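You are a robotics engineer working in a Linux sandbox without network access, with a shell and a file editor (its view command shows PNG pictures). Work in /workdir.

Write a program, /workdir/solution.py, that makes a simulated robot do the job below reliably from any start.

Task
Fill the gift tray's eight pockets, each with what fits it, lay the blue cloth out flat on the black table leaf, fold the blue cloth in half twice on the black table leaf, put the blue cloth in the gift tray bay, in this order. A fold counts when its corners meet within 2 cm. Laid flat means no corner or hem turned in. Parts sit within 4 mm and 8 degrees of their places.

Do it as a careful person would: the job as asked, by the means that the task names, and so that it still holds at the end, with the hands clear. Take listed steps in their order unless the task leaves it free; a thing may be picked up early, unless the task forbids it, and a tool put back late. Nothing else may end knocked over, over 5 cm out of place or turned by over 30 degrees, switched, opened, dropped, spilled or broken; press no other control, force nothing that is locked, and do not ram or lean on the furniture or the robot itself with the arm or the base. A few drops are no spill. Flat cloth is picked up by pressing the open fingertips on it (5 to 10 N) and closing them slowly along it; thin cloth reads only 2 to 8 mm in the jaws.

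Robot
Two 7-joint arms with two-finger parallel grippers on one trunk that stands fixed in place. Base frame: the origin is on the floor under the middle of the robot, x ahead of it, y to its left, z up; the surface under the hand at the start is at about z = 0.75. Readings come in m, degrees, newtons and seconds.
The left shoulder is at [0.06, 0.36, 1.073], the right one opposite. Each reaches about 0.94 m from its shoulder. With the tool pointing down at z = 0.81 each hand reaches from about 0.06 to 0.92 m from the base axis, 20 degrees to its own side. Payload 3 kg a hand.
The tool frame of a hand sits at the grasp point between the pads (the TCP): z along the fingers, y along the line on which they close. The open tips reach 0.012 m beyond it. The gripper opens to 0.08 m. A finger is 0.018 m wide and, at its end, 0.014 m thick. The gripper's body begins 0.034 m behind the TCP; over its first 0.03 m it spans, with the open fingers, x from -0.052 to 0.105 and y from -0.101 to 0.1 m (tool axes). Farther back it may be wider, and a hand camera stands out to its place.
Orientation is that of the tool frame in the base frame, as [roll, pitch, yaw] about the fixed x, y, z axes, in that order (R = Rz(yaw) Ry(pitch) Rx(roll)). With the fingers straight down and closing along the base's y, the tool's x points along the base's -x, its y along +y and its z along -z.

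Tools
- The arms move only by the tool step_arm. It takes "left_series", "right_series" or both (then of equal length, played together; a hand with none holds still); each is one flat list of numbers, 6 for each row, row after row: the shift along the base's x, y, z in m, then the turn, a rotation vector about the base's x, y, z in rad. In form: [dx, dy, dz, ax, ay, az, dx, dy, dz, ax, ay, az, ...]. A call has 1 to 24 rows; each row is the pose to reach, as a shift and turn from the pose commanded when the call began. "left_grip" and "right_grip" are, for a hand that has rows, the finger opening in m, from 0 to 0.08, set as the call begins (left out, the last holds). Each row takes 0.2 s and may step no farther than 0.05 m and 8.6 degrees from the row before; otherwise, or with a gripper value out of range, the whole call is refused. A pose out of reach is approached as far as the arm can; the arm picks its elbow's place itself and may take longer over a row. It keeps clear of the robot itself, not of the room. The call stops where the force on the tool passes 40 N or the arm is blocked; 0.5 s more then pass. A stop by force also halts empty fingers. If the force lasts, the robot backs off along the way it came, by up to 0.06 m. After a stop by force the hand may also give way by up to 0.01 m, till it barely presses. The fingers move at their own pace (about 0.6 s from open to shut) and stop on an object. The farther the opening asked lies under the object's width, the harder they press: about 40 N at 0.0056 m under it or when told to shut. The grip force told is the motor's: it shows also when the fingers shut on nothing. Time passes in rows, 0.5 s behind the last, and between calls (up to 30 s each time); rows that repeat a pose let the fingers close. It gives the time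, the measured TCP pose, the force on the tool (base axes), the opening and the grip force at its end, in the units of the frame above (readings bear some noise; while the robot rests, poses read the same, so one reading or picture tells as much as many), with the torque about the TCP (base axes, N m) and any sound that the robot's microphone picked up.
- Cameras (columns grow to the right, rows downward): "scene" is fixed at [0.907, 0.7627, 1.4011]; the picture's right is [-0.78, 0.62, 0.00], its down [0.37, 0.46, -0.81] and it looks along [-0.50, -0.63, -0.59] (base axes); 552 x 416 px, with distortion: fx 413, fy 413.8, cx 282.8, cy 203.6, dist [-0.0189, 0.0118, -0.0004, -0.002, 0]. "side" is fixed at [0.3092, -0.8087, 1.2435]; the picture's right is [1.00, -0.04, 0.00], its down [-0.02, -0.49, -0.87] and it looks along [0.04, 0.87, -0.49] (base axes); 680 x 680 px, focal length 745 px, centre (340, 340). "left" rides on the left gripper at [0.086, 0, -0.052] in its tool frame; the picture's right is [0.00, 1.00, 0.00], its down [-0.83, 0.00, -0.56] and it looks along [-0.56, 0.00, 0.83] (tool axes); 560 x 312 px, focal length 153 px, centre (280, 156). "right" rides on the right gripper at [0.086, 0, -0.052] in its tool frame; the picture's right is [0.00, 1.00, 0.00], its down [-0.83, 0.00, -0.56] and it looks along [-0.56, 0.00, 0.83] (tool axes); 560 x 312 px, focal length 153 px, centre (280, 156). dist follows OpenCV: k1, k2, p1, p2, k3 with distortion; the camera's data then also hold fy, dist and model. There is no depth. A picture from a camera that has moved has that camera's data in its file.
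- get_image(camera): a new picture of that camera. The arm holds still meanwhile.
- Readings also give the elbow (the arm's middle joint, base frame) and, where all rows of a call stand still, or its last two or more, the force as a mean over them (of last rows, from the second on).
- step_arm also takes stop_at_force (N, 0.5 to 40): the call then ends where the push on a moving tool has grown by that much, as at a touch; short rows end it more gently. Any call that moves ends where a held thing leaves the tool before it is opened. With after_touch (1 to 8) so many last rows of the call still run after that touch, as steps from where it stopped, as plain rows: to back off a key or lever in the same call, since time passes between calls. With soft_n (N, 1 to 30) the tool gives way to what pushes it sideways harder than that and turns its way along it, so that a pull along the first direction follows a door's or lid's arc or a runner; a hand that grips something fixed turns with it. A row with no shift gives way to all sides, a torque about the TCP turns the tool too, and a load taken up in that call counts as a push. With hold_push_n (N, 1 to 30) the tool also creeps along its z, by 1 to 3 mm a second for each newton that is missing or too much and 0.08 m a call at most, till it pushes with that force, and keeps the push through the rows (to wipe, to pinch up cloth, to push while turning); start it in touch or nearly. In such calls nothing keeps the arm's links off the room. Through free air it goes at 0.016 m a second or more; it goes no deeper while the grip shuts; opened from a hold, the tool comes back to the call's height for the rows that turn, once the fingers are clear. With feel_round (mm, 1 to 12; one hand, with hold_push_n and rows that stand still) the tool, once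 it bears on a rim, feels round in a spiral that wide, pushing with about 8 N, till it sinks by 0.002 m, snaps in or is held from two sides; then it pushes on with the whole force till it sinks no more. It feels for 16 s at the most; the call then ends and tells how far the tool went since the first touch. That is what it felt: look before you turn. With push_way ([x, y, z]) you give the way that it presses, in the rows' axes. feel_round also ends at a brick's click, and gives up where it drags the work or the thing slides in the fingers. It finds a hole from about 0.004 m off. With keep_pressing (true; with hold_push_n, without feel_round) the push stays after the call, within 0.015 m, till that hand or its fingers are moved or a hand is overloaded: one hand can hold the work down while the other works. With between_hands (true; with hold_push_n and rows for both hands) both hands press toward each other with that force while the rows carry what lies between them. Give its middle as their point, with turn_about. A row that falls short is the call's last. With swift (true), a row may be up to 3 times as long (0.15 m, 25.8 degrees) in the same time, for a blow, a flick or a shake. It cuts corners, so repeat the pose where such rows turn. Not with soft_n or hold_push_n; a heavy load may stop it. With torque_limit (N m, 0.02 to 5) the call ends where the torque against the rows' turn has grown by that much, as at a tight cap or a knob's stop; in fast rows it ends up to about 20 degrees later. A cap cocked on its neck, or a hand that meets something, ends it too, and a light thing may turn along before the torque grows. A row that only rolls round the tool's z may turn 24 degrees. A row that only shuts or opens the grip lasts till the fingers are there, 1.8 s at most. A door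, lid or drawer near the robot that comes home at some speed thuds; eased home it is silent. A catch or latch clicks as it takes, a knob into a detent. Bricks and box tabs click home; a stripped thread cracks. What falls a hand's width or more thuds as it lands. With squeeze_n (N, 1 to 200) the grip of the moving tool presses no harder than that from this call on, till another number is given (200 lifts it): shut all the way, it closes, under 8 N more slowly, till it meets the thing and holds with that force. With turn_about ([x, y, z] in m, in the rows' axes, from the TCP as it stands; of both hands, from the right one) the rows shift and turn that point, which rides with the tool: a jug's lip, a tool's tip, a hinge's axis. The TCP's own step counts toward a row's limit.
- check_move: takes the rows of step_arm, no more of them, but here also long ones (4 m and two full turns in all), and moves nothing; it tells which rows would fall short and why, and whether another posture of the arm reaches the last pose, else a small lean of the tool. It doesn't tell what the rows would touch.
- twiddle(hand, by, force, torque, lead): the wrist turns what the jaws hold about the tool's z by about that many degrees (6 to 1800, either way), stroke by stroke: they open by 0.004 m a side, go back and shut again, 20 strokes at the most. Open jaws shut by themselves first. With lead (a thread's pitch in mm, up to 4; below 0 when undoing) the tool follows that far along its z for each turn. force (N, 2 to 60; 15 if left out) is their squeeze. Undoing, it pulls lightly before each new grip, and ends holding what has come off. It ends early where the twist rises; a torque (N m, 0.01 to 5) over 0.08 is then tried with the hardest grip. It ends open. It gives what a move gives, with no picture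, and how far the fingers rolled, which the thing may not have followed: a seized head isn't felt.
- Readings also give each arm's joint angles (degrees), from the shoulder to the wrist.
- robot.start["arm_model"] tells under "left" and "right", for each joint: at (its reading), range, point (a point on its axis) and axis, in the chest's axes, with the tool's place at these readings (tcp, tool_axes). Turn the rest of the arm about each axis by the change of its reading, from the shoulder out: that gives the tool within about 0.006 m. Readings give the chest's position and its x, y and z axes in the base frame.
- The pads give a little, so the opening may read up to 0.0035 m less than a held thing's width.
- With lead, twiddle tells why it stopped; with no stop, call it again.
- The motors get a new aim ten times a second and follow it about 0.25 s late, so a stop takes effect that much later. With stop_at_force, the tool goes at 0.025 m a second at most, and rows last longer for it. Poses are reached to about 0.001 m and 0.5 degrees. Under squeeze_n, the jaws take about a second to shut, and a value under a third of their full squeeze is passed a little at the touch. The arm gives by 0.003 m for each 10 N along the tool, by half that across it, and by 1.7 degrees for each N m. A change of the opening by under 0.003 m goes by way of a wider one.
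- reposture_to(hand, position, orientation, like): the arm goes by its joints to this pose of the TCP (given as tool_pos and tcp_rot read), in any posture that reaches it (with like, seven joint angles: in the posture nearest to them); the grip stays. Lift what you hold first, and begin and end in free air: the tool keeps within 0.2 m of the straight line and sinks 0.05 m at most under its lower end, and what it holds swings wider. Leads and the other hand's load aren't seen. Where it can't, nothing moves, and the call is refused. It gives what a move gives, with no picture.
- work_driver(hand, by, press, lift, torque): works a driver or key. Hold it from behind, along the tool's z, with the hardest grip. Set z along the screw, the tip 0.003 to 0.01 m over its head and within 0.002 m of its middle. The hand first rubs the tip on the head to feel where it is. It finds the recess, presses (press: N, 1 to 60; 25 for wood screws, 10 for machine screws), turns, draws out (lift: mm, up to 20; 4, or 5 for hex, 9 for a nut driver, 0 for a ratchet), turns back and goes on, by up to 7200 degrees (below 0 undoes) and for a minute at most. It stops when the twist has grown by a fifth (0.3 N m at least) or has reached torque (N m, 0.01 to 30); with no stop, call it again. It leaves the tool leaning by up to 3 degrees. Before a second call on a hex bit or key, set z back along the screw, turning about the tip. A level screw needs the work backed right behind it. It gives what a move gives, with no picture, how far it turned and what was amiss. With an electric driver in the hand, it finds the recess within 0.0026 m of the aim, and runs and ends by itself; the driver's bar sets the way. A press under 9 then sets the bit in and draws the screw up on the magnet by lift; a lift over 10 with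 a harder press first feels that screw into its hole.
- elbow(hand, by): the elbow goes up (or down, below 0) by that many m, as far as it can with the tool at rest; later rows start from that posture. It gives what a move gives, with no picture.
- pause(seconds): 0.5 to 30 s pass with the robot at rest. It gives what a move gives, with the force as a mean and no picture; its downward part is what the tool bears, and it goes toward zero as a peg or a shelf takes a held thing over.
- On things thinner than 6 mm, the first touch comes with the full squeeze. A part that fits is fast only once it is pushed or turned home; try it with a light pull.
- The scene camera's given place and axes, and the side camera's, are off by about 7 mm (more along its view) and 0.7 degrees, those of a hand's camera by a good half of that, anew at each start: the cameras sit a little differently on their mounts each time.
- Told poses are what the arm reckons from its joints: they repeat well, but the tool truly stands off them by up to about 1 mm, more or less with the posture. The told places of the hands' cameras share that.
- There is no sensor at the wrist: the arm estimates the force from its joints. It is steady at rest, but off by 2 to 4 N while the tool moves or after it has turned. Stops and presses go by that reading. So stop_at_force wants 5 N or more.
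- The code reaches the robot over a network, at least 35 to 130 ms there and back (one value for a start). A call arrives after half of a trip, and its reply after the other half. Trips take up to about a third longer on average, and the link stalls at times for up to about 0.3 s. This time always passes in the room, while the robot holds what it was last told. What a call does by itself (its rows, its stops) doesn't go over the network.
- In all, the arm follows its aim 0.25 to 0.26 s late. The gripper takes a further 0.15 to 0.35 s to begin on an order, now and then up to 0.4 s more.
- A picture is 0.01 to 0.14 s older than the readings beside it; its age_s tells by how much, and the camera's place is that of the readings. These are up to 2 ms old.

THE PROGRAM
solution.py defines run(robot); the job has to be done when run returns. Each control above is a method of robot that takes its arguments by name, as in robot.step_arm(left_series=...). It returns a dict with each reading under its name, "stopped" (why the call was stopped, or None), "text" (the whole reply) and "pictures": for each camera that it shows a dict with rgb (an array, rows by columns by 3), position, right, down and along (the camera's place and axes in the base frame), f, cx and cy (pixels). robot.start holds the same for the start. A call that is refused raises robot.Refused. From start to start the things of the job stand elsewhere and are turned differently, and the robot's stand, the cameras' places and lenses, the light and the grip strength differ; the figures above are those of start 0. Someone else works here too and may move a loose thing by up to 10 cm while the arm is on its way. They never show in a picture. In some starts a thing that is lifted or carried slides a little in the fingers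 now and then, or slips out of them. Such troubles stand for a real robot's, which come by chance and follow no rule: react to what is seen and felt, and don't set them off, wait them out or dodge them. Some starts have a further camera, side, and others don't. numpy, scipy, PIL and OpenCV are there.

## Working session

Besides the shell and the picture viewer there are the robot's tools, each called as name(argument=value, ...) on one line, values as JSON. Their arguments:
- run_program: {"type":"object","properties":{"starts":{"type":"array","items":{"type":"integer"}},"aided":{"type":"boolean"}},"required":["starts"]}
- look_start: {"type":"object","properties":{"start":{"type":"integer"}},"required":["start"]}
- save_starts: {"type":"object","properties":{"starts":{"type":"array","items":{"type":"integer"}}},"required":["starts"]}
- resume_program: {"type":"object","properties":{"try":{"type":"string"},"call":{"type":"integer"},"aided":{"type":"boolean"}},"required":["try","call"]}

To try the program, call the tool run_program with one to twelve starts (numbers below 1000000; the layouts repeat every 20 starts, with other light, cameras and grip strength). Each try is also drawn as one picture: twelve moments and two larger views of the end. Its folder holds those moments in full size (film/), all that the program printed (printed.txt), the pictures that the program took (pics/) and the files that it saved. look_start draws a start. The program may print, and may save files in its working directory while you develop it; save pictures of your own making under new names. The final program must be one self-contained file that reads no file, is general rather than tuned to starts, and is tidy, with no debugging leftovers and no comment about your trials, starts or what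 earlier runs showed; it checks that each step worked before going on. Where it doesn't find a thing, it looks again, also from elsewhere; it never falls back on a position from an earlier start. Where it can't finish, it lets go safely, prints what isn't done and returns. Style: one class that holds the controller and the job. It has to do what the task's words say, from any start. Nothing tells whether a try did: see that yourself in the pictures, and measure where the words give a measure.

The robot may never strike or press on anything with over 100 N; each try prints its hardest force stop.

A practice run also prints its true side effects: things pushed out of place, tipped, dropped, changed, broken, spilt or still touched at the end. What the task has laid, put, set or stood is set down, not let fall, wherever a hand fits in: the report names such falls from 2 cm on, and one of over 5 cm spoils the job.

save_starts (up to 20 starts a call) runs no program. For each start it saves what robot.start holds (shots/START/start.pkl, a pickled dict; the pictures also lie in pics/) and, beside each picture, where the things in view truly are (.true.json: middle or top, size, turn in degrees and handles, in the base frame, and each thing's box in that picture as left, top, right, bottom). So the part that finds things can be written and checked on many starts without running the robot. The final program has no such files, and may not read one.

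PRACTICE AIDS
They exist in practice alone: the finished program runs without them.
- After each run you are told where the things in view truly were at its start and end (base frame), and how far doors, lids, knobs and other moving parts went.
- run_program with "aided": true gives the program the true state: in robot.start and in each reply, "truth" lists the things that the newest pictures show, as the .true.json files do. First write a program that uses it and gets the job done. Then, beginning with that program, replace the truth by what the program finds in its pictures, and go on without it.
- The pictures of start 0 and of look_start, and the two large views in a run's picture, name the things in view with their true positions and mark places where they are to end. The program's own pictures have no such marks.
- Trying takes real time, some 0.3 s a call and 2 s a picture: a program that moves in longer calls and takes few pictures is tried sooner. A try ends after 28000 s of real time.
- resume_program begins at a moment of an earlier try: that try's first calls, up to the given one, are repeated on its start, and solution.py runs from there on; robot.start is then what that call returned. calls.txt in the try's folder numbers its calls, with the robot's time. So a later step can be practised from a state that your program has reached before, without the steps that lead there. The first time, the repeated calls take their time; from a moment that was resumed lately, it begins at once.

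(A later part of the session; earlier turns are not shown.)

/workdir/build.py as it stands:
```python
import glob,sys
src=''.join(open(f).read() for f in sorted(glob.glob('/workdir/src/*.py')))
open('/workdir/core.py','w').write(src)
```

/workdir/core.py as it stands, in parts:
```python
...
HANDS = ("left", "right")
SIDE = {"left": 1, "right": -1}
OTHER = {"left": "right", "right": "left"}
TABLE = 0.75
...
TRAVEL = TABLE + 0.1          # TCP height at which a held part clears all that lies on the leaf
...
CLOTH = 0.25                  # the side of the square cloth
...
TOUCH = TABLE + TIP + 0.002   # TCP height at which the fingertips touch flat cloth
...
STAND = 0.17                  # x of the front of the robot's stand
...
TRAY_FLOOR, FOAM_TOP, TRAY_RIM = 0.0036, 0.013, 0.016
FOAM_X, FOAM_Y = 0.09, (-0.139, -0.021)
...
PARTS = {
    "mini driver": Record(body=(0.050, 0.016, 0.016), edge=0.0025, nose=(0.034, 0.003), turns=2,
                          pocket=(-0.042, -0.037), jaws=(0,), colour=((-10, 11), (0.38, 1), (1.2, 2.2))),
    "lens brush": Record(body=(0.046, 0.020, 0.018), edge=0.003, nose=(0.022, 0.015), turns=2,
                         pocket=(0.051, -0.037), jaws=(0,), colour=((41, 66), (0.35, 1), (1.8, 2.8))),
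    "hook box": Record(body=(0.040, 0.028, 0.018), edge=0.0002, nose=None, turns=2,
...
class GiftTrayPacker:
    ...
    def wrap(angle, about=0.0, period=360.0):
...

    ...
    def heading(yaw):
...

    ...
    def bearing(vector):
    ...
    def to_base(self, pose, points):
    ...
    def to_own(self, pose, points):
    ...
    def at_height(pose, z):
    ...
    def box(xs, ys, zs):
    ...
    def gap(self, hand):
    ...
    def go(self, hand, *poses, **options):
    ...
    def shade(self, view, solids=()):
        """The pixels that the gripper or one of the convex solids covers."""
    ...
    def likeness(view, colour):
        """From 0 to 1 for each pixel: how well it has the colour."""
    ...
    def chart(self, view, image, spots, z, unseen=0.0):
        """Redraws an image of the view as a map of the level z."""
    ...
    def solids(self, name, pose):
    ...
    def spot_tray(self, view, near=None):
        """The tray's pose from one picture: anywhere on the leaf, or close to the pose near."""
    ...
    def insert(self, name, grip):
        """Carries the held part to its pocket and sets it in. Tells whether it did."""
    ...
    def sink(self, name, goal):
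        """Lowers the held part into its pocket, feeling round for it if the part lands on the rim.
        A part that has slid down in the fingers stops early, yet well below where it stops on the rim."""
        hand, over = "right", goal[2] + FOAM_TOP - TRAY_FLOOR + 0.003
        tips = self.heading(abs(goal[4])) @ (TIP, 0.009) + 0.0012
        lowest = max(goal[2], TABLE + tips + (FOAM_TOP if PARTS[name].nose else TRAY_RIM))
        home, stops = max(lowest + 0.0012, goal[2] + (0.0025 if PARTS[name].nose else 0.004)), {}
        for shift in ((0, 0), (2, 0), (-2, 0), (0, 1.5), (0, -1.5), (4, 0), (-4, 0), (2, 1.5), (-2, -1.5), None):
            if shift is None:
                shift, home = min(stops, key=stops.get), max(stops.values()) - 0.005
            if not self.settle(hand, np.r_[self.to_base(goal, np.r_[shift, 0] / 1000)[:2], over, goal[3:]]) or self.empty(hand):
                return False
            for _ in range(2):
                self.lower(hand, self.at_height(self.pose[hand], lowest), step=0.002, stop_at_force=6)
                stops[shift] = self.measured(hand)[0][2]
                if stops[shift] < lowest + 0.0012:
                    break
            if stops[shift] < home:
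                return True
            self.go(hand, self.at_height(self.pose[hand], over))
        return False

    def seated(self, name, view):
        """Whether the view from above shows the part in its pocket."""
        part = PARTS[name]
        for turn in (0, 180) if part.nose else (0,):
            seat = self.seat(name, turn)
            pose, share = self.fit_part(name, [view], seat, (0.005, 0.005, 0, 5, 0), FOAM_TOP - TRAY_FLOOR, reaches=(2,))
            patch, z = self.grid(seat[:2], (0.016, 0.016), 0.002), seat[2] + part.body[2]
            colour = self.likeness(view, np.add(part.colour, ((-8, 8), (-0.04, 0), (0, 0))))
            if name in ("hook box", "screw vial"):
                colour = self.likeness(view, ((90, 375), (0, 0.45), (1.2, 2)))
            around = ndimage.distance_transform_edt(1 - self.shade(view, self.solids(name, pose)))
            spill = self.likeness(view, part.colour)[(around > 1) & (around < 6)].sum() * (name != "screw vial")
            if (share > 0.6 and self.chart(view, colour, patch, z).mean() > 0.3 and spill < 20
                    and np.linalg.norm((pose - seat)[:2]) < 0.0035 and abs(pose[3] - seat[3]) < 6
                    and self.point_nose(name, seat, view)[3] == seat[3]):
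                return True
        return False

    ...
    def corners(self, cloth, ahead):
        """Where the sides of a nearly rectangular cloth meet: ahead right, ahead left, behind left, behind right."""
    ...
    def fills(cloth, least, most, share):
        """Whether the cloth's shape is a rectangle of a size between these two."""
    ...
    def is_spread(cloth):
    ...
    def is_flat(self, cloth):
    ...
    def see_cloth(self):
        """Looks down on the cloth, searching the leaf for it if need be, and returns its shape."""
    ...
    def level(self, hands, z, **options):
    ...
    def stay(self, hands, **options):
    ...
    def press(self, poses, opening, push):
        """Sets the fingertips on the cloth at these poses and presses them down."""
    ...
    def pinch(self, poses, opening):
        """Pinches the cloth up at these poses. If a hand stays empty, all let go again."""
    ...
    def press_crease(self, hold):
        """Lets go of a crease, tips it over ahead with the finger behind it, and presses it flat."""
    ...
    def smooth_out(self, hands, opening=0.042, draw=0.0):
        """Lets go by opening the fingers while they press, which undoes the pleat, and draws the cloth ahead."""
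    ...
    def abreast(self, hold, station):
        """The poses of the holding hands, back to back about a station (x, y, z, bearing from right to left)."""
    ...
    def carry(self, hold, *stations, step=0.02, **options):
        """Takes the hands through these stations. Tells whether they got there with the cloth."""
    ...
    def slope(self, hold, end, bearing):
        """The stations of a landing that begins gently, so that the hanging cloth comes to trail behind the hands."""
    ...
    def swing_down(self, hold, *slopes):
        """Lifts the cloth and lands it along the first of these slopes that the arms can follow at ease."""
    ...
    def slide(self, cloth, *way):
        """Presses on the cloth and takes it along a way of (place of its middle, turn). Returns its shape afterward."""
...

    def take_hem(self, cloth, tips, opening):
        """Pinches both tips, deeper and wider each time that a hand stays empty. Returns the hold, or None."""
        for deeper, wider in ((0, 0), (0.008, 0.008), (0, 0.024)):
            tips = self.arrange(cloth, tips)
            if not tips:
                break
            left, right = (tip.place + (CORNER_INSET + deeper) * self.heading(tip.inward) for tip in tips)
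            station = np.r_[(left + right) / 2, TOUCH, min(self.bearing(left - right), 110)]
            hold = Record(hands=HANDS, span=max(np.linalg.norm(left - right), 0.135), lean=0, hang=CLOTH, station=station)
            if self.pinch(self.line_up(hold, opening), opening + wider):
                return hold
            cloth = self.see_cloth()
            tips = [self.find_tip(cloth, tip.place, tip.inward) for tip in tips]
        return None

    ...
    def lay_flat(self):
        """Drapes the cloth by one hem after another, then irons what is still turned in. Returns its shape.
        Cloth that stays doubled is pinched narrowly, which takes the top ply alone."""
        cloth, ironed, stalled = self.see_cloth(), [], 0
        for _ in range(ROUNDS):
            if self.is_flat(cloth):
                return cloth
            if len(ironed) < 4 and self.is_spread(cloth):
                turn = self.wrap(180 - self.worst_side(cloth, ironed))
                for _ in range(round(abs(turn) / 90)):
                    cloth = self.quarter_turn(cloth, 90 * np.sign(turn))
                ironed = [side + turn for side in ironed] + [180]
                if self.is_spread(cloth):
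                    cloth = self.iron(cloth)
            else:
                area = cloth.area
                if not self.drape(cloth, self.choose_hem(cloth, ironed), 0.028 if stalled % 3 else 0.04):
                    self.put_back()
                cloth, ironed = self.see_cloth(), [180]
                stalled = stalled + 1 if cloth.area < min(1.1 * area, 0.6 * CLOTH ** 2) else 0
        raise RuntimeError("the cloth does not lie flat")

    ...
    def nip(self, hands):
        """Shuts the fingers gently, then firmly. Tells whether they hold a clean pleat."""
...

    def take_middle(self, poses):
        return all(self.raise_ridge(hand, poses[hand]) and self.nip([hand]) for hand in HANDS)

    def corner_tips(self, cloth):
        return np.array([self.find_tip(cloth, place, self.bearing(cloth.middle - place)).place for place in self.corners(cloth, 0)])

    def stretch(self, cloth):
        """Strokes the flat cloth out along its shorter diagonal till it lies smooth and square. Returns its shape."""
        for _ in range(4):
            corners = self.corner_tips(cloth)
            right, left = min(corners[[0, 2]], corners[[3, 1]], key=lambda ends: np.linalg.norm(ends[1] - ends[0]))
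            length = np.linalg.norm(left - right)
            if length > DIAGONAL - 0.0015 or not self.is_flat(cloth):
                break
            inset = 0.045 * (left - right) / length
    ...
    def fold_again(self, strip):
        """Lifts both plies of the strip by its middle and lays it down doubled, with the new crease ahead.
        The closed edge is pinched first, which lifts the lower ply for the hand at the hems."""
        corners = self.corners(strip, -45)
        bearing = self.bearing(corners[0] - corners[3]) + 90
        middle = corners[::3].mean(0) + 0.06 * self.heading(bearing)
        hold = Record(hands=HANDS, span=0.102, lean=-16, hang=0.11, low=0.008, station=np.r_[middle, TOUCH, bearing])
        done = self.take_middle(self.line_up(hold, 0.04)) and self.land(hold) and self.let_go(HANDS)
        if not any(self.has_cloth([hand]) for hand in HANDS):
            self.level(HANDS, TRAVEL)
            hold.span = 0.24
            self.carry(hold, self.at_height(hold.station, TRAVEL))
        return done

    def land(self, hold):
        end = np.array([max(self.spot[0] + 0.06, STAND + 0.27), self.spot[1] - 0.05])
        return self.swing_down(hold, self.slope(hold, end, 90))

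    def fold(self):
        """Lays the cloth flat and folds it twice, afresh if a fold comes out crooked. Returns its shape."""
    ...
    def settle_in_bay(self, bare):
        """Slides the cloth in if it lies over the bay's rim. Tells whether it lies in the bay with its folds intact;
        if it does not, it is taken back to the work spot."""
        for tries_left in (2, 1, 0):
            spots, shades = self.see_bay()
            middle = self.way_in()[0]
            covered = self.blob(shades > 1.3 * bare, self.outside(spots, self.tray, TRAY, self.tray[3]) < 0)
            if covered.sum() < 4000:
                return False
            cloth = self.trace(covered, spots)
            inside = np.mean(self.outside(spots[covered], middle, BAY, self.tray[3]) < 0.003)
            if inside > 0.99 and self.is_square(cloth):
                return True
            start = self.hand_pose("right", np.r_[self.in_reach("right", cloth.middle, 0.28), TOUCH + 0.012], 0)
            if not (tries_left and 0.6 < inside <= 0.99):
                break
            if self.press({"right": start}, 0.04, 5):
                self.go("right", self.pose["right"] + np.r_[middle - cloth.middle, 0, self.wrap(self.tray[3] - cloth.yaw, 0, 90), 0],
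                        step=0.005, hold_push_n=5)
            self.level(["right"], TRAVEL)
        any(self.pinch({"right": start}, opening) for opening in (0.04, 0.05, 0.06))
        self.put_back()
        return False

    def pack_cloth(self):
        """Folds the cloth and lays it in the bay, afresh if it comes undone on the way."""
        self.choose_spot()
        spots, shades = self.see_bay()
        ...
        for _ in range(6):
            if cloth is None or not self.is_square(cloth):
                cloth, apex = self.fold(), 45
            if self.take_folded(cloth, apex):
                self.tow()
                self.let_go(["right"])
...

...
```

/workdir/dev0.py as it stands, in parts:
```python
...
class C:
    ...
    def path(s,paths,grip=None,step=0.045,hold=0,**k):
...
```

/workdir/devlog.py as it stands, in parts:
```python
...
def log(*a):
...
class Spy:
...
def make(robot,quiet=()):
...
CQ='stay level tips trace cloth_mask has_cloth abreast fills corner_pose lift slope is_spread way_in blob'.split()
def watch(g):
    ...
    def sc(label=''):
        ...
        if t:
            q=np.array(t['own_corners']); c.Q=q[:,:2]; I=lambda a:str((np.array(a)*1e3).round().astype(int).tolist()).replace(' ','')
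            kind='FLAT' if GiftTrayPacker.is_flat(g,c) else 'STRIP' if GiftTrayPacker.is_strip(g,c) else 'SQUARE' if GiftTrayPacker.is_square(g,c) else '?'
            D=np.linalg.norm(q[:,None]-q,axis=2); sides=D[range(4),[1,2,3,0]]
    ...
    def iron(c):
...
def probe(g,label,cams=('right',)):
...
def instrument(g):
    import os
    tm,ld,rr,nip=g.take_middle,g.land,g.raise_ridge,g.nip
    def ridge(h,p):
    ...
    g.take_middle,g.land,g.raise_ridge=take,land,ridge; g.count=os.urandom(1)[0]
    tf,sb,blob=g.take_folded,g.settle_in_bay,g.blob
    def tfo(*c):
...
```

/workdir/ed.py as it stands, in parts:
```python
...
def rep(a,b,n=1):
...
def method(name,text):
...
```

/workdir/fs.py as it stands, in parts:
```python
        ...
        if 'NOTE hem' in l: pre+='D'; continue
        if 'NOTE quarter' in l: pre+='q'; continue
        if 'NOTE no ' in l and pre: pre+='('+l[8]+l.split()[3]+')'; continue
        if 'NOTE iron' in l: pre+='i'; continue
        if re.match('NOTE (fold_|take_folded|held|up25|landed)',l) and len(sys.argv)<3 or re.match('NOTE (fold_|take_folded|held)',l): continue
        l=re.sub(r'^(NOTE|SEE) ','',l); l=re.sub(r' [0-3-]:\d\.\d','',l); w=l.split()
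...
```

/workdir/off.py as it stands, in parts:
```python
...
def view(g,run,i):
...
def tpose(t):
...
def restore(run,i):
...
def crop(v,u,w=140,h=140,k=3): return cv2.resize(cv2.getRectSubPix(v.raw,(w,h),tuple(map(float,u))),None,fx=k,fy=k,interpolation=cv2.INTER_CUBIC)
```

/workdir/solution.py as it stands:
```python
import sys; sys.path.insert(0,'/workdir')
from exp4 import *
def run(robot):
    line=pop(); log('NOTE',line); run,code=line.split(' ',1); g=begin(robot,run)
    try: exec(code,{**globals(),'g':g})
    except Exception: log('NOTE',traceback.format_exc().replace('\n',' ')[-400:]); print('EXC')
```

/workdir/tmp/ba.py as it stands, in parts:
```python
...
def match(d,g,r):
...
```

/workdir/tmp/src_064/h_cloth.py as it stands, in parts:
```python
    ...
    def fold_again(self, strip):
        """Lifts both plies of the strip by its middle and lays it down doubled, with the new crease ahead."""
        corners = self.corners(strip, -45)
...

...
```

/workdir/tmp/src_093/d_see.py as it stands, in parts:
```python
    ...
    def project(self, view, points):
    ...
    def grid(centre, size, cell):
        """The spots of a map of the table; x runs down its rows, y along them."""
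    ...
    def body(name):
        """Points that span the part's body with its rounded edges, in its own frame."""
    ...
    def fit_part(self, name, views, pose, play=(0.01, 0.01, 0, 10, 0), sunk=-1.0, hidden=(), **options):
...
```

```bash
cd /workdir && python3 - <<'EOF'
from ed import *
method('raise_ridge','')
method('take_middle','''
    def take_middle(self, poses):
        """Pinches the strip's closed edge and lifts it a little, which raises both plies for the hand at the hems."""
        if not self.pinch({"left": poses["left"]}, 0.035):
            return False
        self.go("right", self.at_height(poses["right"], TOUCH + 0.012), grip=0.07)
        self.level(["left"], TOUCH + 0.018, step=0.005, rest=1)
        self.level(["right"], TOUCH + 0.008, step=0.004)
        if self.nip(["right"]) and max(map(self.gap, HANDS)) < 0.006:
            return True
        self.stay(["right"], grip=0.07)
        self.level(["left"], TOUCH + 0.002, step=0.005)
        return not self.smooth_out(["left"])
''')
rep('''doubled, with the new crease ahead.
        The closed edge is pinched first, which lifts the lower ply for the hand at the hems."""''','''doubled, with the new crease ahead."""''')
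method('land','''
    def land(self, hold):
        end = np.array([max(self.spot[0] + 0.06, STAND + 0.27), self.spot[1]])
        return self.swing_down(hold, self.slope(hold, end - [0, 0.05], 90), self.slope(hold, end, 120))
''')
rep('self.fold(), 45','self.fold(), 60')
method('is_square','''
    def is_square(self, cloth, slack=0.0):
        return self.fills(cloth, CLOTH / 2 - 0.012, CLOTH / 2 + 0.011 + slack, 0.92 - 20 * slack)
''')
rep('inside > 0.99 and self.is_square(cloth)','inside > 0.99 and self.is_square(cloth, 0.003)')
rep('''            around = ndimage.distance_transform_edt(1 - self.shade(view, self.solids(name, pose)))
            spill = self.likeness(view, part.colour)[(around > 1) & (around < 6)].sum() * (name != "screw vial")
            if (share > 0.6 and self.chart(view, colour, patch, z).mean() > 0.3 and spill < 20
''','''            around = ndimage.distance_transform_edt(self.shade(view, self.solids(name, pose)) == self.shade(view))
            astride = name == "hook box" and self.likeness(view, part.colour)[(around > 1) & (around < 6)].mean() > 0.02
            if (share > 0.5 and self.chart(view, colour, patch, z).mean() > 0.3 and not astride
''')
rep('''    def take_hem(''','''    def brush(self, cloth):
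        """Holds the cloth down with one hand and strokes its bluntest corner outward with the other, which lays it over."""
        corner = max(self.corners(cloth, 0), key=lambda place: np.linalg.norm(cloth.outline - place, axis=1).min())
        way = self.heading(self.bearing(corner - cloth.centre))
        hand = "left" if way[1] > 0 else "right"
        cloth = self.slide(cloth, (self.spot - 0.05 * way, 0))
        station = np.r_[cloth.centre, TOUCH, self.bearing(SIDE[hand] * way)]
        if self.press(self.abreast(Record(hands=HANDS, span=0.18, lean=0), station), 0.004, 5):
            self.level([hand], TOUCH + 0.001)
            self.stay([OTHER[hand]], rest=2, hold_push_n=10, keep_pressing=True)
            self.go(hand, self.pose[hand] + np.r_[0.08 * way, -0.001, 0, 0], step=0.006)
        self.level(HANDS, TRAVEL, step=0.02, grip=0.02)
        return self.see_cloth()

    def take_hem(''')
rep('''                if self.is_spread(cloth):
                    cloth = self.iron(cloth)
''','''                for smooth, least in ((self.iron, 0), (self.brush, 0.92 * CLOTH ** 2)):
                    if self.is_spread(cloth) and cloth.area > least and not self.is_flat(cloth):
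                        cloth = smooth(cloth)
''')
s=open('devlog.py').read()
a=s.index('    tm,ld,rr,nip='); b=s.index('    tf,sb,blob=')
s=s[:a]+'''    ld,lg,nip,br=g.land,g.let_go,g.nip,g.brush; H=[]
    def land(h):
        log('NOTE gaps',[round(g.gap(h)*1e4) for h in HANDS])
        probe(g,'pinched'); x,y,z,b=h.station; g.carry(h,(x,y,TOUCH+.15,b),step=.015,rest=2); probe(g,'hang'); r=ld(h); probe(g,'landed'); H[:]=[h]*r; return r
    def let(hs):
        if not H or len(hs)<2: return lg(hs)
        h=H.pop(); g.count+=1; v='AB'[g.count%2]; log('NOTE variant',v)
        return lg(hs) if v=='A' else g.press_crease(h)
    def np_(hs):
        if g.gap('left')<.014: probe(g,'ridge')
        return nip(hs)
    def brush(c): log('NOTE brush'); return br(c)
    g.land,g.let_go,g.nip,g.brush=land,let,np_,brush; g.count=os.urandom(1)[0]
'''+s[b:]
open('devlog.py','w').write(s)
s=open('fs.py').read().replace("        if 'NOTE quarter'","        if 'NOTE brush' in l: pre+='b'; continue\n        if 'NOTE quarter'").replace("|up25|landed)'","|up25)'"); open('fs.py','w').write(s)
EOF
python3 build.py; python3 lint.py; cat > tmp/seat4.py <<'EOF'
import sys,re; sys.path.insert(0,'/workdir')
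from off import *
import collections
C=collections.Counter()
for d in sorted(glob.glob('runs/09[38]*')):
    cache=None
    for l in open(d+'/log.txt'):
        m=re.match(r' *seated \((.*), v(\d+)\) -> (\w)',l)
        if not m: continue
        name,i=m[1],int(m[2])
        if cache!=i: g,v=restore(d[5:],i); cache=i; p=g.spot_tray(v,g.tray); g.tray=g.tray if p is None else p
        if name not in v.T or 'gift tray' not in v.T: continue
        tt=tpose(v.T['gift tray']); tt[3]=g.wrap(tt[3],g.tray[3],180)
        o=g.to_own(tt,np.r_[v.T[name]['centre'][:2],v.T[name]['foot_top_z'][0]])-np.r_[PARTS[name].pocket,TRAY_FLOOR]
        ok=np.linalg.norm(o)<.0045; s=g.seated(name,v); C[name,bool(ok),s]+=1
        if ok!=s: print(d[5:],i,name,ok,s,(o*1e3).round())
print(sum(v for k,v in C.items() if k[1]==k[2]))
EOF
python3 tmp/seat4.py 2>&1 | tail -30
```

```text
missing set() unused set()
undefined set() unused globals set() lines 1509 widest 139
093_start111 90 cleaner bottle False True [ 5. -1.  0.]
093_start111 91 cleaner bottle False True [ 5. -1.  0.]
093_start119 55 screw vial True False [0. 0. 0.]
093_start119 128 screw vial True False [1. 0. 0.]
098_start125 57 screw vial True False [0. 1. 0.]
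098_start125 58 screw vial True False [0. 1. 0.]
098_start125 59 screw vial True False [0. 1. 0.]
098_start125 170 screw vial True False [-0.  0.  0.]
098_start125 171 screw vial True False [-0.  0.  0.]
098_start125 172 screw vial True False [-0.  0.  0.]
098_start125 280 screw vial True False [-0.  0.  0.]
098_start125 281 screw vial True False [-0.  0.  0.]
098_start125 282 screw vial True False [-0.  0.  0.]
098_start125 370 screw vial True False [-0.  0.  0.]
098_start125 371 screw vial True False [-0.  0.  0.]
098_start125 372 screw vial True False [-0.  0.  0.]
446
```

```bash
cd /workdir && cat > tmp/seat5.py <<'EOF'
import sys; sys.path.insert(0,'/workdir')
from off import *
from cv import grid
ims=[]
for run,i,name in [('098_start125',i,'screw vial') for i in(57,58,59,170,49)]+[('093_start119',55,'screw vial'),('093_start119',56,'screw vial'),('093_start111',90,'cleaner bottle')]:
    g,v=restore(run,i); p=g.spot_tray(v,g.tray); g.tray=g.tray if p is None else p; part=PARTS[name]
    seat=g.seat(name,0); pose,share=g.fit_part(name,[v],seat,(0.005,0.005,0,5,0),FOAM_TOP-TRAY_FLOOR,reaches=(2,))
    patch,z=g.grid(seat[:2],(.016,.016),.002),seat[2]+part.body[2]
    print(run,i,round(share,2),((pose-seat)[:2]*1e3).round(1),g.chart(v,g.likeness(v,((90,375),(0,.45),(1.2,2))),patch,z).mean().round(2),[round(float(np.median(g.chart(v,v.raw[...,k].astype('f'),patch,z)))) for k in range(3)],[k for k in vars(v)] if i==57 else '')
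    ims.append(crop(v,g.project(v,seat[None,:3]+[0,0,.015])[0],*((60,60,4) if i!=90 else (120,120,2))))
grid(ims,4)
EOF
python3 tmp/seat5.py; sed -n 1,26p src/d_see.py; sed -n 38,52p src/d_see.py
```

```text
098_start125 57 0.94 [0.8 0. ] 0.0 [184, 173, 157] ['hand', 'rgb', 'hsv', 'axes', 'place', 'f', 'centre', 'tool', 'gap', 'T', 'raw']
098_start125 58 0.96 [ 1.1 -0.6] 0.0 [192, 180, 163] 
098_start125 59 0.74 [0.9 0.5] 0.0 [204, 190, 173] 
098_start125 170 0.85 [1.1 0. ] 0.0 [194, 181, 165] 
098_start125 49 0.0 [0. 0.] 0.0 [0, 0, 0] 
093_start119 55 0.67 [2.7 2.4] 0.71 [183, 177, 174] 
093_start119 56 0.98 [1.4 0.3] 0.97 [192, 186, 186] 
093_start111 90 0.82 [-0.7 -0.6] 1.0 [183, 237, 218] 
    # ------------------------------------------------------------------ pictures

    def look(self, hand):
        """A picture from the hand, with its colours scaled so that the black leaf reads (1, 1, 1)."""
        picture = self.robot.get_image(camera=hand)["pictures"][hand]
        rgb = np.asarray(picture["rgb"], np.float32)
        sample = cv2.blur(rgb, (5, 5))[:200:3, ::3].reshape(-1, 3)
        grey = sample[np.ptp(sample, axis=1) <= 0.25 * sample.max(1)]
        level = grey.sum(1)
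        rgb = rgb / np.maximum(grey[level <= 1.6 * np.percentile(level, 25)].mean(0), 1)
        return Record(hand=hand, rgb=rgb, hsv=cv2.cvtColor(cv2.GaussianBlur(rgb, (0, 0), 0.7), cv2.COLOR_RGB2HSV),
                      axes=np.c_[picture["right"], picture["down"], picture["along"]],
                      place=np.array(picture["position"]), f=picture["f"],
                      centre=np.array([picture["cx"], picture["cy"]]) - 0.5,
                      tool=self.measured(hand), gap=self.gap(hand))

    def camera(self, view):
        """The camera's axes and place, corrected for the way that it sits on its mount."""
        mount = self.mount[view.hand]
        return view.axes @ cv2.Rodrigues(np.radians(mount[:3]))[0], view.place + view.axes @ mount[3:]

    def project(self, view, points):
        axes, place = self.camera(view)
        own = (points - place) @ axes
        return own[..., :2] / np.maximum(own[..., 2:], 0.005) * view.f + view.centre

    @staticmethod
    def likeness(view, colour):
        """From 0 to 1 for each pixel: how well it has the colour."""
        (hue0, hue1), (sat0, sat1), (dim, bright) = colour
        hue, sat, value = cv2.split(view.hsv)
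        fits = ((hue - hue0) % 360 <= hue1 - hue0) & (sat >= sat0) & (sat <= sat1)
        return fits * np.clip((value - dim) / (bright - dim), 0, 1)

    @staticmethod
    def bare(view):
        """The pixels that look like the black leaf."""
        return (view.hsv[..., 2] < 1.7) & (view.hsv[..., 1] < 0.3)

    @staticmethod
    def grid(centre, size, cell):
```

View /workdir/tmp/a.png

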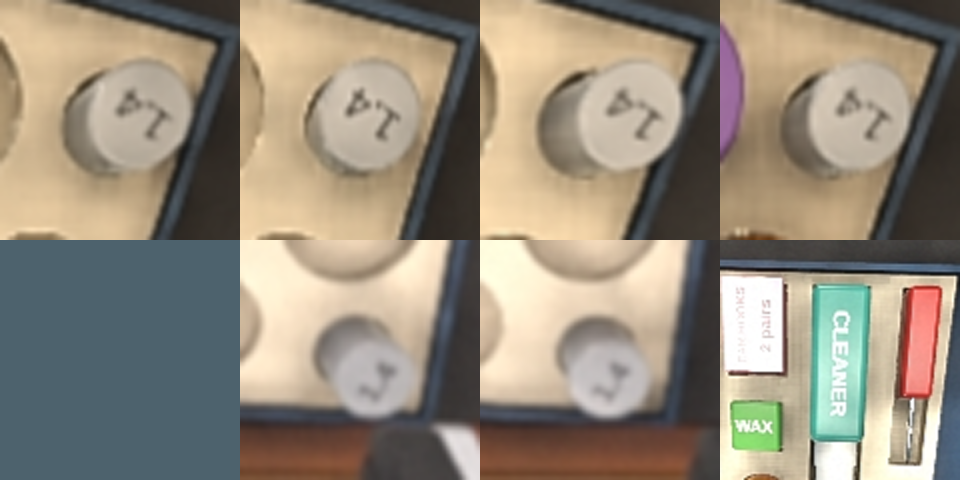

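```bash
cd /workdir && cat > tmp/seat6.py <<'EOF'
import sys,re; sys.path.insert(0,'/workdir')
from off import *
import collections
C=collections.defaultdict(list); B=collections.defaultdict(list)
for d in sorted(glob.glob('runs/0[569][0-9]*')):
    cache=None
    if not glob.glob(d+'/log.txt'): continue
    for l in open(d+'/log.txt'):
        m=re.match(r' *seated \((hook box|screw vial), v(\d+)\) -> (\w)',l)
        if not m: continue
        name,i=m[1],int(m[2])
        if cache!=i: g,v=restore(d[5:],i); cache=i; p=g.spot_tray(v,g.tray); g.tray=g.tray if p is None else p
        if 'gift tray' not in v.T: continue
        tt=tpose(v.T['gift tray']); tt[3]=g.wrap(tt[3],g.tray[3],180)
        O=lambda n:g.to_own(tt,np.r_[v.T[n]['centre'][:2],v.T[n]['foot_top_z'][0]])-np.r_[PARTS[n].pocket,TRAY_FLOOR] if n in v.T else np.ones(3)
        e=np.linalg.norm(O(name)); k='in' if e<.006 else 'near' if e<.03 else 'out'
        if np.linalg.norm(O('cleaner bottle'))<.01: B[d[5:]].append(round(O('cleaner bottle')[0]*1e3))
        seat=g.seat(name,0); tint=v.rgb[...,2]/np.maximum(v.rgb[...,0],.1)
        t=np.median(g.chart(v,tint,g.grid(seat[:2],(.016,.016),.002),seat[2]+PARTS[name].body[2]))
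        F=g.to_base(g.tray,np.dstack([g.grid((0,-.08),(.17,.11),.002),np.zeros(g.grid((0,-.08),(.17,.11),.002).shape[:2])]))[...,:2]
        w=g.chart(v,g.likeness(v,((10,70),(.02,.35),(1.5,2))),F,TABLE+FOAM_TOP)>.5
        f=np.median(g.chart(v,tint,F,TABLE+FOAM_TOP)[w])
        C[name,k].append((t/f,t,f,w.mean()))
for k,R in C.items(): print(k,len(R),*[np.percentile(np.array(R)[:,j],[0,3,50,97,100]).round(2).tolist() for j in range(4)])
print([(k,v) for k,v in B.items() if max(map(abs,v))>2])
EOF
python3 tmp/seat6.py 2>&1 | tail
```

```text
('screw vial', 'in') 135 [0.0, 1.03, 1.25, 1.27, 1.29] [0.0, 0.86, 1.03, 1.06, 1.07] [0.74, 0.75, 0.83, 0.84, 0.85] [0.23, 0.33, 0.42, 0.72, 0.73]
('hook box', 'in') 113 [0.0, 0.95, 1.04, 1.36, 1.38] [0.0, 0.77, 0.86, 1.12, 1.14] [0.74, 0.78, 0.83, 0.84, 0.85] [0.23, 0.34, 0.42, 0.78, 0.79]
('hook box', 'near') 8 [1.11, 1.11, 1.16, 1.2, 1.2] [0.94, 0.94, 0.97, 1.01, 1.01] [0.83, 0.83, 0.84, 0.85, 0.85] [0.39, 0.4, 0.44, 0.69, 0.69]
('hook box', 'out') 3 [0.98, 0.98, 0.98, 0.99, 0.99] [0.83, 0.83, 0.83, 0.83, 0.83] [0.84, 0.84, 0.84, 0.84, 0.84] [0.7, 0.71, 0.76, 0.77, 0.77]
[('093_start111', [5, 5])]
```

```bash
cd /workdir && python3 - <<'EOF'
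from ed import *
rep('''            if name in ("hook box", "screw vial"):
                colour = self.likeness(view, ((90, 375), (0, 0.45), (1.2, 2)))
''','''            if name == "hook box":
                colour = self.likeness(view, ((90, 375), (0, 0.45), (1.2, 2)))
            if name == "screw vial":
                colour = self.cooler_than_foam(view)
''')
rep('''    def seated(''','''    def cooler_than_foam(self, view):
        """The pale pixels that are bluer than the foam."""
        tint = view.rgb[..., 2] / np.maximum(view.rgb[..., 0], 0.1)
        foam = self.shade(view, [self.to_base(self.tray, self.box((-FOAM_X, FOAM_X), FOAM_Y, (FOAM_TOP,)))]) > self.shade(view)
        foam &= self.likeness(view, ((10, 70), (0.02, 0.35), (1.5, 2))) > 0.5
        return self.likeness(view, ((0, 360), (0, 0.3), (1.2, 2))) * (foam.any() and tint > 1.1 * np.median(tint[foam]))

    def seated(''')
EOF
python3 tmp/seat4.py 2>&1 | tail; python3 - <<'EOF'
from off import *
for i in range(76,100):
    try: g,v=restore('093_start111',i)
    except: break
    if 'cleaner bottle' in v.T and 'gift tray' in v.T:
        t=v.T['cleaner bottle']; tt=tpose(v.T['gift tray']); tt[3]=g.wrap(tt[3],g.tray[3],180)
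        if i>82: print(i,(g.to_own(tt,t['centre'])*1e3).round(1),t['size'],t['yaw'],(tt-g.tray)[:4].round(4))
EOF
```

```text
093_start111 90 cleaner bottle False True [ 5. -1.  0.]
093_start111 91 cleaner bottle False True [ 5. -1.  0.]
093_start119 55 screw vial True False [0. 0. 0.]
093_start119 128 screw vial True False [1. 0. 0.]
458
83 [-74.7 676.8  13. ] [0.096, 0.026, 0.026] -167.0 [-0.0003 -0.0006  0.     -0.5195]
84 [-73.6 675.8  13. ] [0.096, 0.026, 0.026] -167.0 [-0.0003 -0.0006  0.     -0.5195]
85 [-75.9 567.7  13. ] [0.096, 0.026, 0.026] -2.0 [-0.0003 -0.0006  0.     -0.5195]
86 [-75.9 567.7  13. ] [0.096, 0.026, 0.026] -2.0 [-0.0003 -0.0006  0.     -0.5195]
87 [-75.9 567.7  13. ] [0.096, 0.026, 0.026] -2.0 [-0.0003 -0.0006  0.     -0.5195]
88 [-75.8 566.7  13. ] [0.096, 0.026, 0.026] -2.0 [-0.0003 -0.0006  0.     -0.5195]
89 [-36.4 -76.3  55. ] [0.096, 0.026, 0.026] -2.0 [-0.0003 -0.0006  0.     -0.5195]
90 [-31.4 -76.1  19. ] [0.096, 0.026, 0.026] -2.0 [-0.0012  0.0002  0.     -0.3426]
91 [-31.4 -76.1  19. ] [0.096, 0.026, 0.026] -2.0 [-0.0011 -0.0002  0.     -0.2994]
92 [-31.4 -76.1  19. ] [0.096, 0.026, 0.026] -2.0 [-0.0012 -0.0003  0.     -0.3512]
93 [-31.4 -76.1  19. ] [0.096, 0.026, 0.026] -2.0 [-0.001  -0.0005  0.     -0.3532]
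94 [-31.4 -76.1  19. ] [0.096, 0.026, 0.026] -2.0 [-0.001  -0.0005  0.     -0.3532]
95 [-31.4 -76.1  19. ] [0.096, 0.026, 0.026] -2.0 [-0.001  -0.0005  0.     -0.3532]
96 [-31.4 -76.1  19. ] [0.096, 0.026, 0.026] -2.0 [-0.001  -0.0005  0.     -0.3532]
97 [-31.4 -76.1  19. ] [0.096, 0.026, 0.026] -2.0 [-0.001  -0.0005  0.     -0.3532]
98 [-31.4 -76.1  19. ] [0.096, 0.026, 0.026] -2.0 [-0.001  -0.0005  0.     -0.3532]
99 [-31.4 -76.1  19. ] [0.096, 0.026, 0.026] -2.0 [-0.001  -0.0005  0.     -0.3532]
```

```bash
cd /workdir && awk '/close_on \(cleaner/{s=""} {s=s"\n"$0} /insert \(cleaner/{print s; exit}' runs/093_start111/log.txt | grep -E '^ +\. |sink|sight' | sed 's/\b0\././g; s/, /,/g' | cut -c1-150 | head -40; grep -n "def fit_part" -A16 src/*.py | cut -d- -f3-
```

```text
   close_on (cleaner bottle,[.5357,.151,.75,-1.5614,.0],{hand=right,turn=0,lean=0,width=.026,cost=.05364,seat=0,spot=[.536,.008],pose=[.5357,.151,.75,
  pick (cleaner bottle) -> {hand=right,turn=0,lean=0,width=.026,cost=.05364,seat=0,spot=[.536,.008],pose=[.5357,.151,.75,-1.5614,.0],tool=[.5357,.1507
      . 306 471.8 r [.5531,-.4927,.8236] F[1.2,-.3,1.1] g0.0254    
    sight (cleaner bottle,{hand=right,turn=0,lean=0,width=.026,cost=.05364,seat=0,spot=[.536,.008],pose=[.5357,.151,.75,-1.5614,.0],tool=[.5357,.1507,
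   holds (cleaner bottle,{hand=right,turn=0,lean=0,width=.026,cost=.05364,seat=0,spot=[.536,.008],pose=[.5357,.151,.75,-1.5614,.0],tool=[.5357,.1507,.
      . 308 473.1 r [.5536,-.492,.7958] F[.0,.5,.3] g0.0254    
      . 309 473.9 r [.5526,-.4913,.7957] F[.0,.3,-.5] g0.0254    
      . 310 474.7 r [.5527,-.4913,.7957] F[-.3,.2,-.2] g0.0254    
      . 311 475.5 r [.5533,-.4922,.7955] F[.8,.5,-.5] g0.0254    
      . 312 477.6 r [.5538,-.492,.7869] F[-.6,-.7,1.3] g0.0254 {'stop_at_force': 6} STOP stopped in row 7 (right hand): the force on the tool changed 
      . 313 479.0 r [.5537,-.4923,.7868] F[-.7,-.5,1.1] g0.0254 {'stop_at_force': 6} STOP stopped in row 2 (right hand): the force on the tool changed
      . 314 479.8 r [.5534,-.4921,.7947] F[.6,.2,-1.4] g0.0254    
      . 315 480.9 r [.5546,-.4911,.7955] F[-.5,-.1,-.8] g0.0254    
      . 316 481.7 r [.555,-.4921,.7952] F[-.5,.0,-1.7] g0.0254    
      . 317 482.5 r [.555,-.492,.7953] F[-.8,-.1,-1.1] g0.0254    
      . 318 484.3 r [.555,-.4918,.7899] F[.6,-.3,1.2] g0.0254 {'stop_at_force': 6} STOP stopped in row 6 (right hand): the force on the tool changed b
      . 319 486.1 r [.5552,-.4921,.7862] F[-1.3,-.2,-.1] g0.0254 {'stop_at_force': 6} STOP stopped in row 4 (right hand): the force on the tool change
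      . 320 486.8 r [.5547,-.4919,.7953] F[-.6,.1,-.9] g0.0254    
      . 321 487.8 r [.5512,-.4915,.7954] F[-.7,-.6,-2.2] g0.0254    
      . 322 489.2 r [.5512,-.4912,.7926] F[.0,.4,.5] g0.0254 {'stop_at_force': 6} STOP stopped in row 4 (right hand): the force on the tool changed by
      . 323 490.4 r [.5509,-.4913,.792] F[.3,-.9,.0] g0.0254 {'stop_at_force': 6} STOP stopped in row 3 (right hand): the force on the tool changed by
      . 324 491.2 r [.5507,-.4911,.7962] F[-.7,-.2,-.5] g0.0254    
      . 325 492.2 r [.553,-.4906,.7962] F[.0,-.9,.2] g0.0254    
      . 326 493.0 r [.553,-.4907,.7962] F[-.3,-.6,.4] g0.0254    
      . 327 493.8 r [.553,-.4892,.796] F[-.4,.7,.4] g0.0254    
      . 328 494.5 r [.5537,-.4899,.7961] F[-.9,.3,-.5] g0.0254    
      . 329 495.6 r [.5539,-.4899,.7951] F[.0,-.2,.8] g0.0254 {'stop_at_force': 6} STOP stopped in row 3 (right hand): the force on the tool changed b
      . 330 497.4 r [.5537,-.4898,.7867] F[-.5,.0,-.8] g0.0254 {'stop_at_force': 6} STOP stopped in row 6 (right hand): the force on the tool changed 
      . 331 498.2 r [.5534,-.49,.7962] F[.9,-.1,-1.4] g0.0254    
      . 332 499.2 r [.553,-.4935,.7958] F[-1.4,.0,-.3] g0.0254    
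      . 333 500.0 r [.553,-.4935,.7958] F[-2.0,.0,-.3] g0.0254    
      . 334 500.8 r [.553,-.4935,.7958] F[-1.6,-.2,-.1] g0.0254    
      . 335 501.5 r [.5521,-.4929,.796] F[.2,-.1,-1.7] g0.0254    
      . 336 503.6 r [.5533,-.4931,.7867] F[-.4,.4,1.6] g0.0254 {'stop_at_force': 6} STOP stopped in row 7 (right hand): the force on the tool changed 
      . 337 504.8 r [.5528,-.4926,.7867] F[-.8,-.3,1.4] g0.0254 {'stop_at_force': 6} STOP stopped in row 2 (right hand): the force on the tool changed
      . 338 505.6 r [.5524,-.4926,.7954] F[.4,.0,-1.6] g0.0254    
      . 339 506.6 r [.5573,-.492,.7954] F[-2.0,.4,-.6] g0.0254    
      . 340 507.4 r [.5573,-.492,.7955] F[-1.8,.2,-.6] g0.0254    
      . 341 508.1 r [.5573,-.492,.7954] F[-1.5,.3,-.6] g0.0254    
      . 342 508.9 r [.5573,-.492,.7953] F[-.9,-.5,-.8] g0.0254    

        play = np.multiply(play, [1, 1, 1, PARTS[name].turns > 0, PARTS[name].turns > 0])
        return self.fit(views, lambda at, view: (*self.part_outline(name, at, view, sunk), hidden), pose, play, **options)

    def fit_tray(self, views, pose, held=(), **options):
        return self.fit(views, lambda at, view: self.tray_outline(at, view, held), pose, (0.01, 0.01, 0, 4, 0),
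                        bright=True, **options)
```

```bash
cd /workdir && python3 - <<'EOF'
from ed import *
rep('(0, -1.5), (4, 0), (-4, 0), (2, 1.5), (-2, -1.5), None):','(0, -1.5), None, (3.5, 0), (-3.5, 0), (2, 1.5), (-2, -1.5)):')
rep('''                shift, home = min(stops, key=stops.get), max(stops.values()) - 0.005
''','''                home = max(home, max(stops.values()) - 0.004)
                shift = min(stops, key=lambda tried: stops[tried] >= home)
''')
EOF
python3 build.py; python3 lint.py; ls sol_cyc.py tmp/sol_cyc.py; cat > sol_cyc.py <<'EOF'
import sys; sys.path.insert(0,'/workdir')
from devlog import *
def run(robot):
    t=time.time(); g=instrument(watch(make(robot,CQ)))
    lf=g.choose_hem
    def ch(*a):
        if time.time()-t>1350: raise RuntimeError('time')
        return lf(*a)
    g.choose_hem=ch
    qt=g.iron
    def it(*a):
        if time.time()-t>1450: raise RuntimeError('time')
        return qt(*a)
    g.iron=it
    st=g.stretch
    g.stretch=lambda c:st(g.brush(c) if g.count%4==0 else c)
    try: g.run()
    except Exception: log('NOTE',traceback.format_exc().replace('\n',' ')[-400:]); print('EXC')
    print(len(g.packed),round(time.time()-t),g.robot.calls)
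EOF
cp sol_cyc.py solution.py; cp -r src tmp/src_107
```

```text
missing set() unused set()
undefined set() unused globals set() lines 1519 widest 139
sol_cyc.py
ls: cannot access 'tmp/sol_cyc.py': No such file or directory
```

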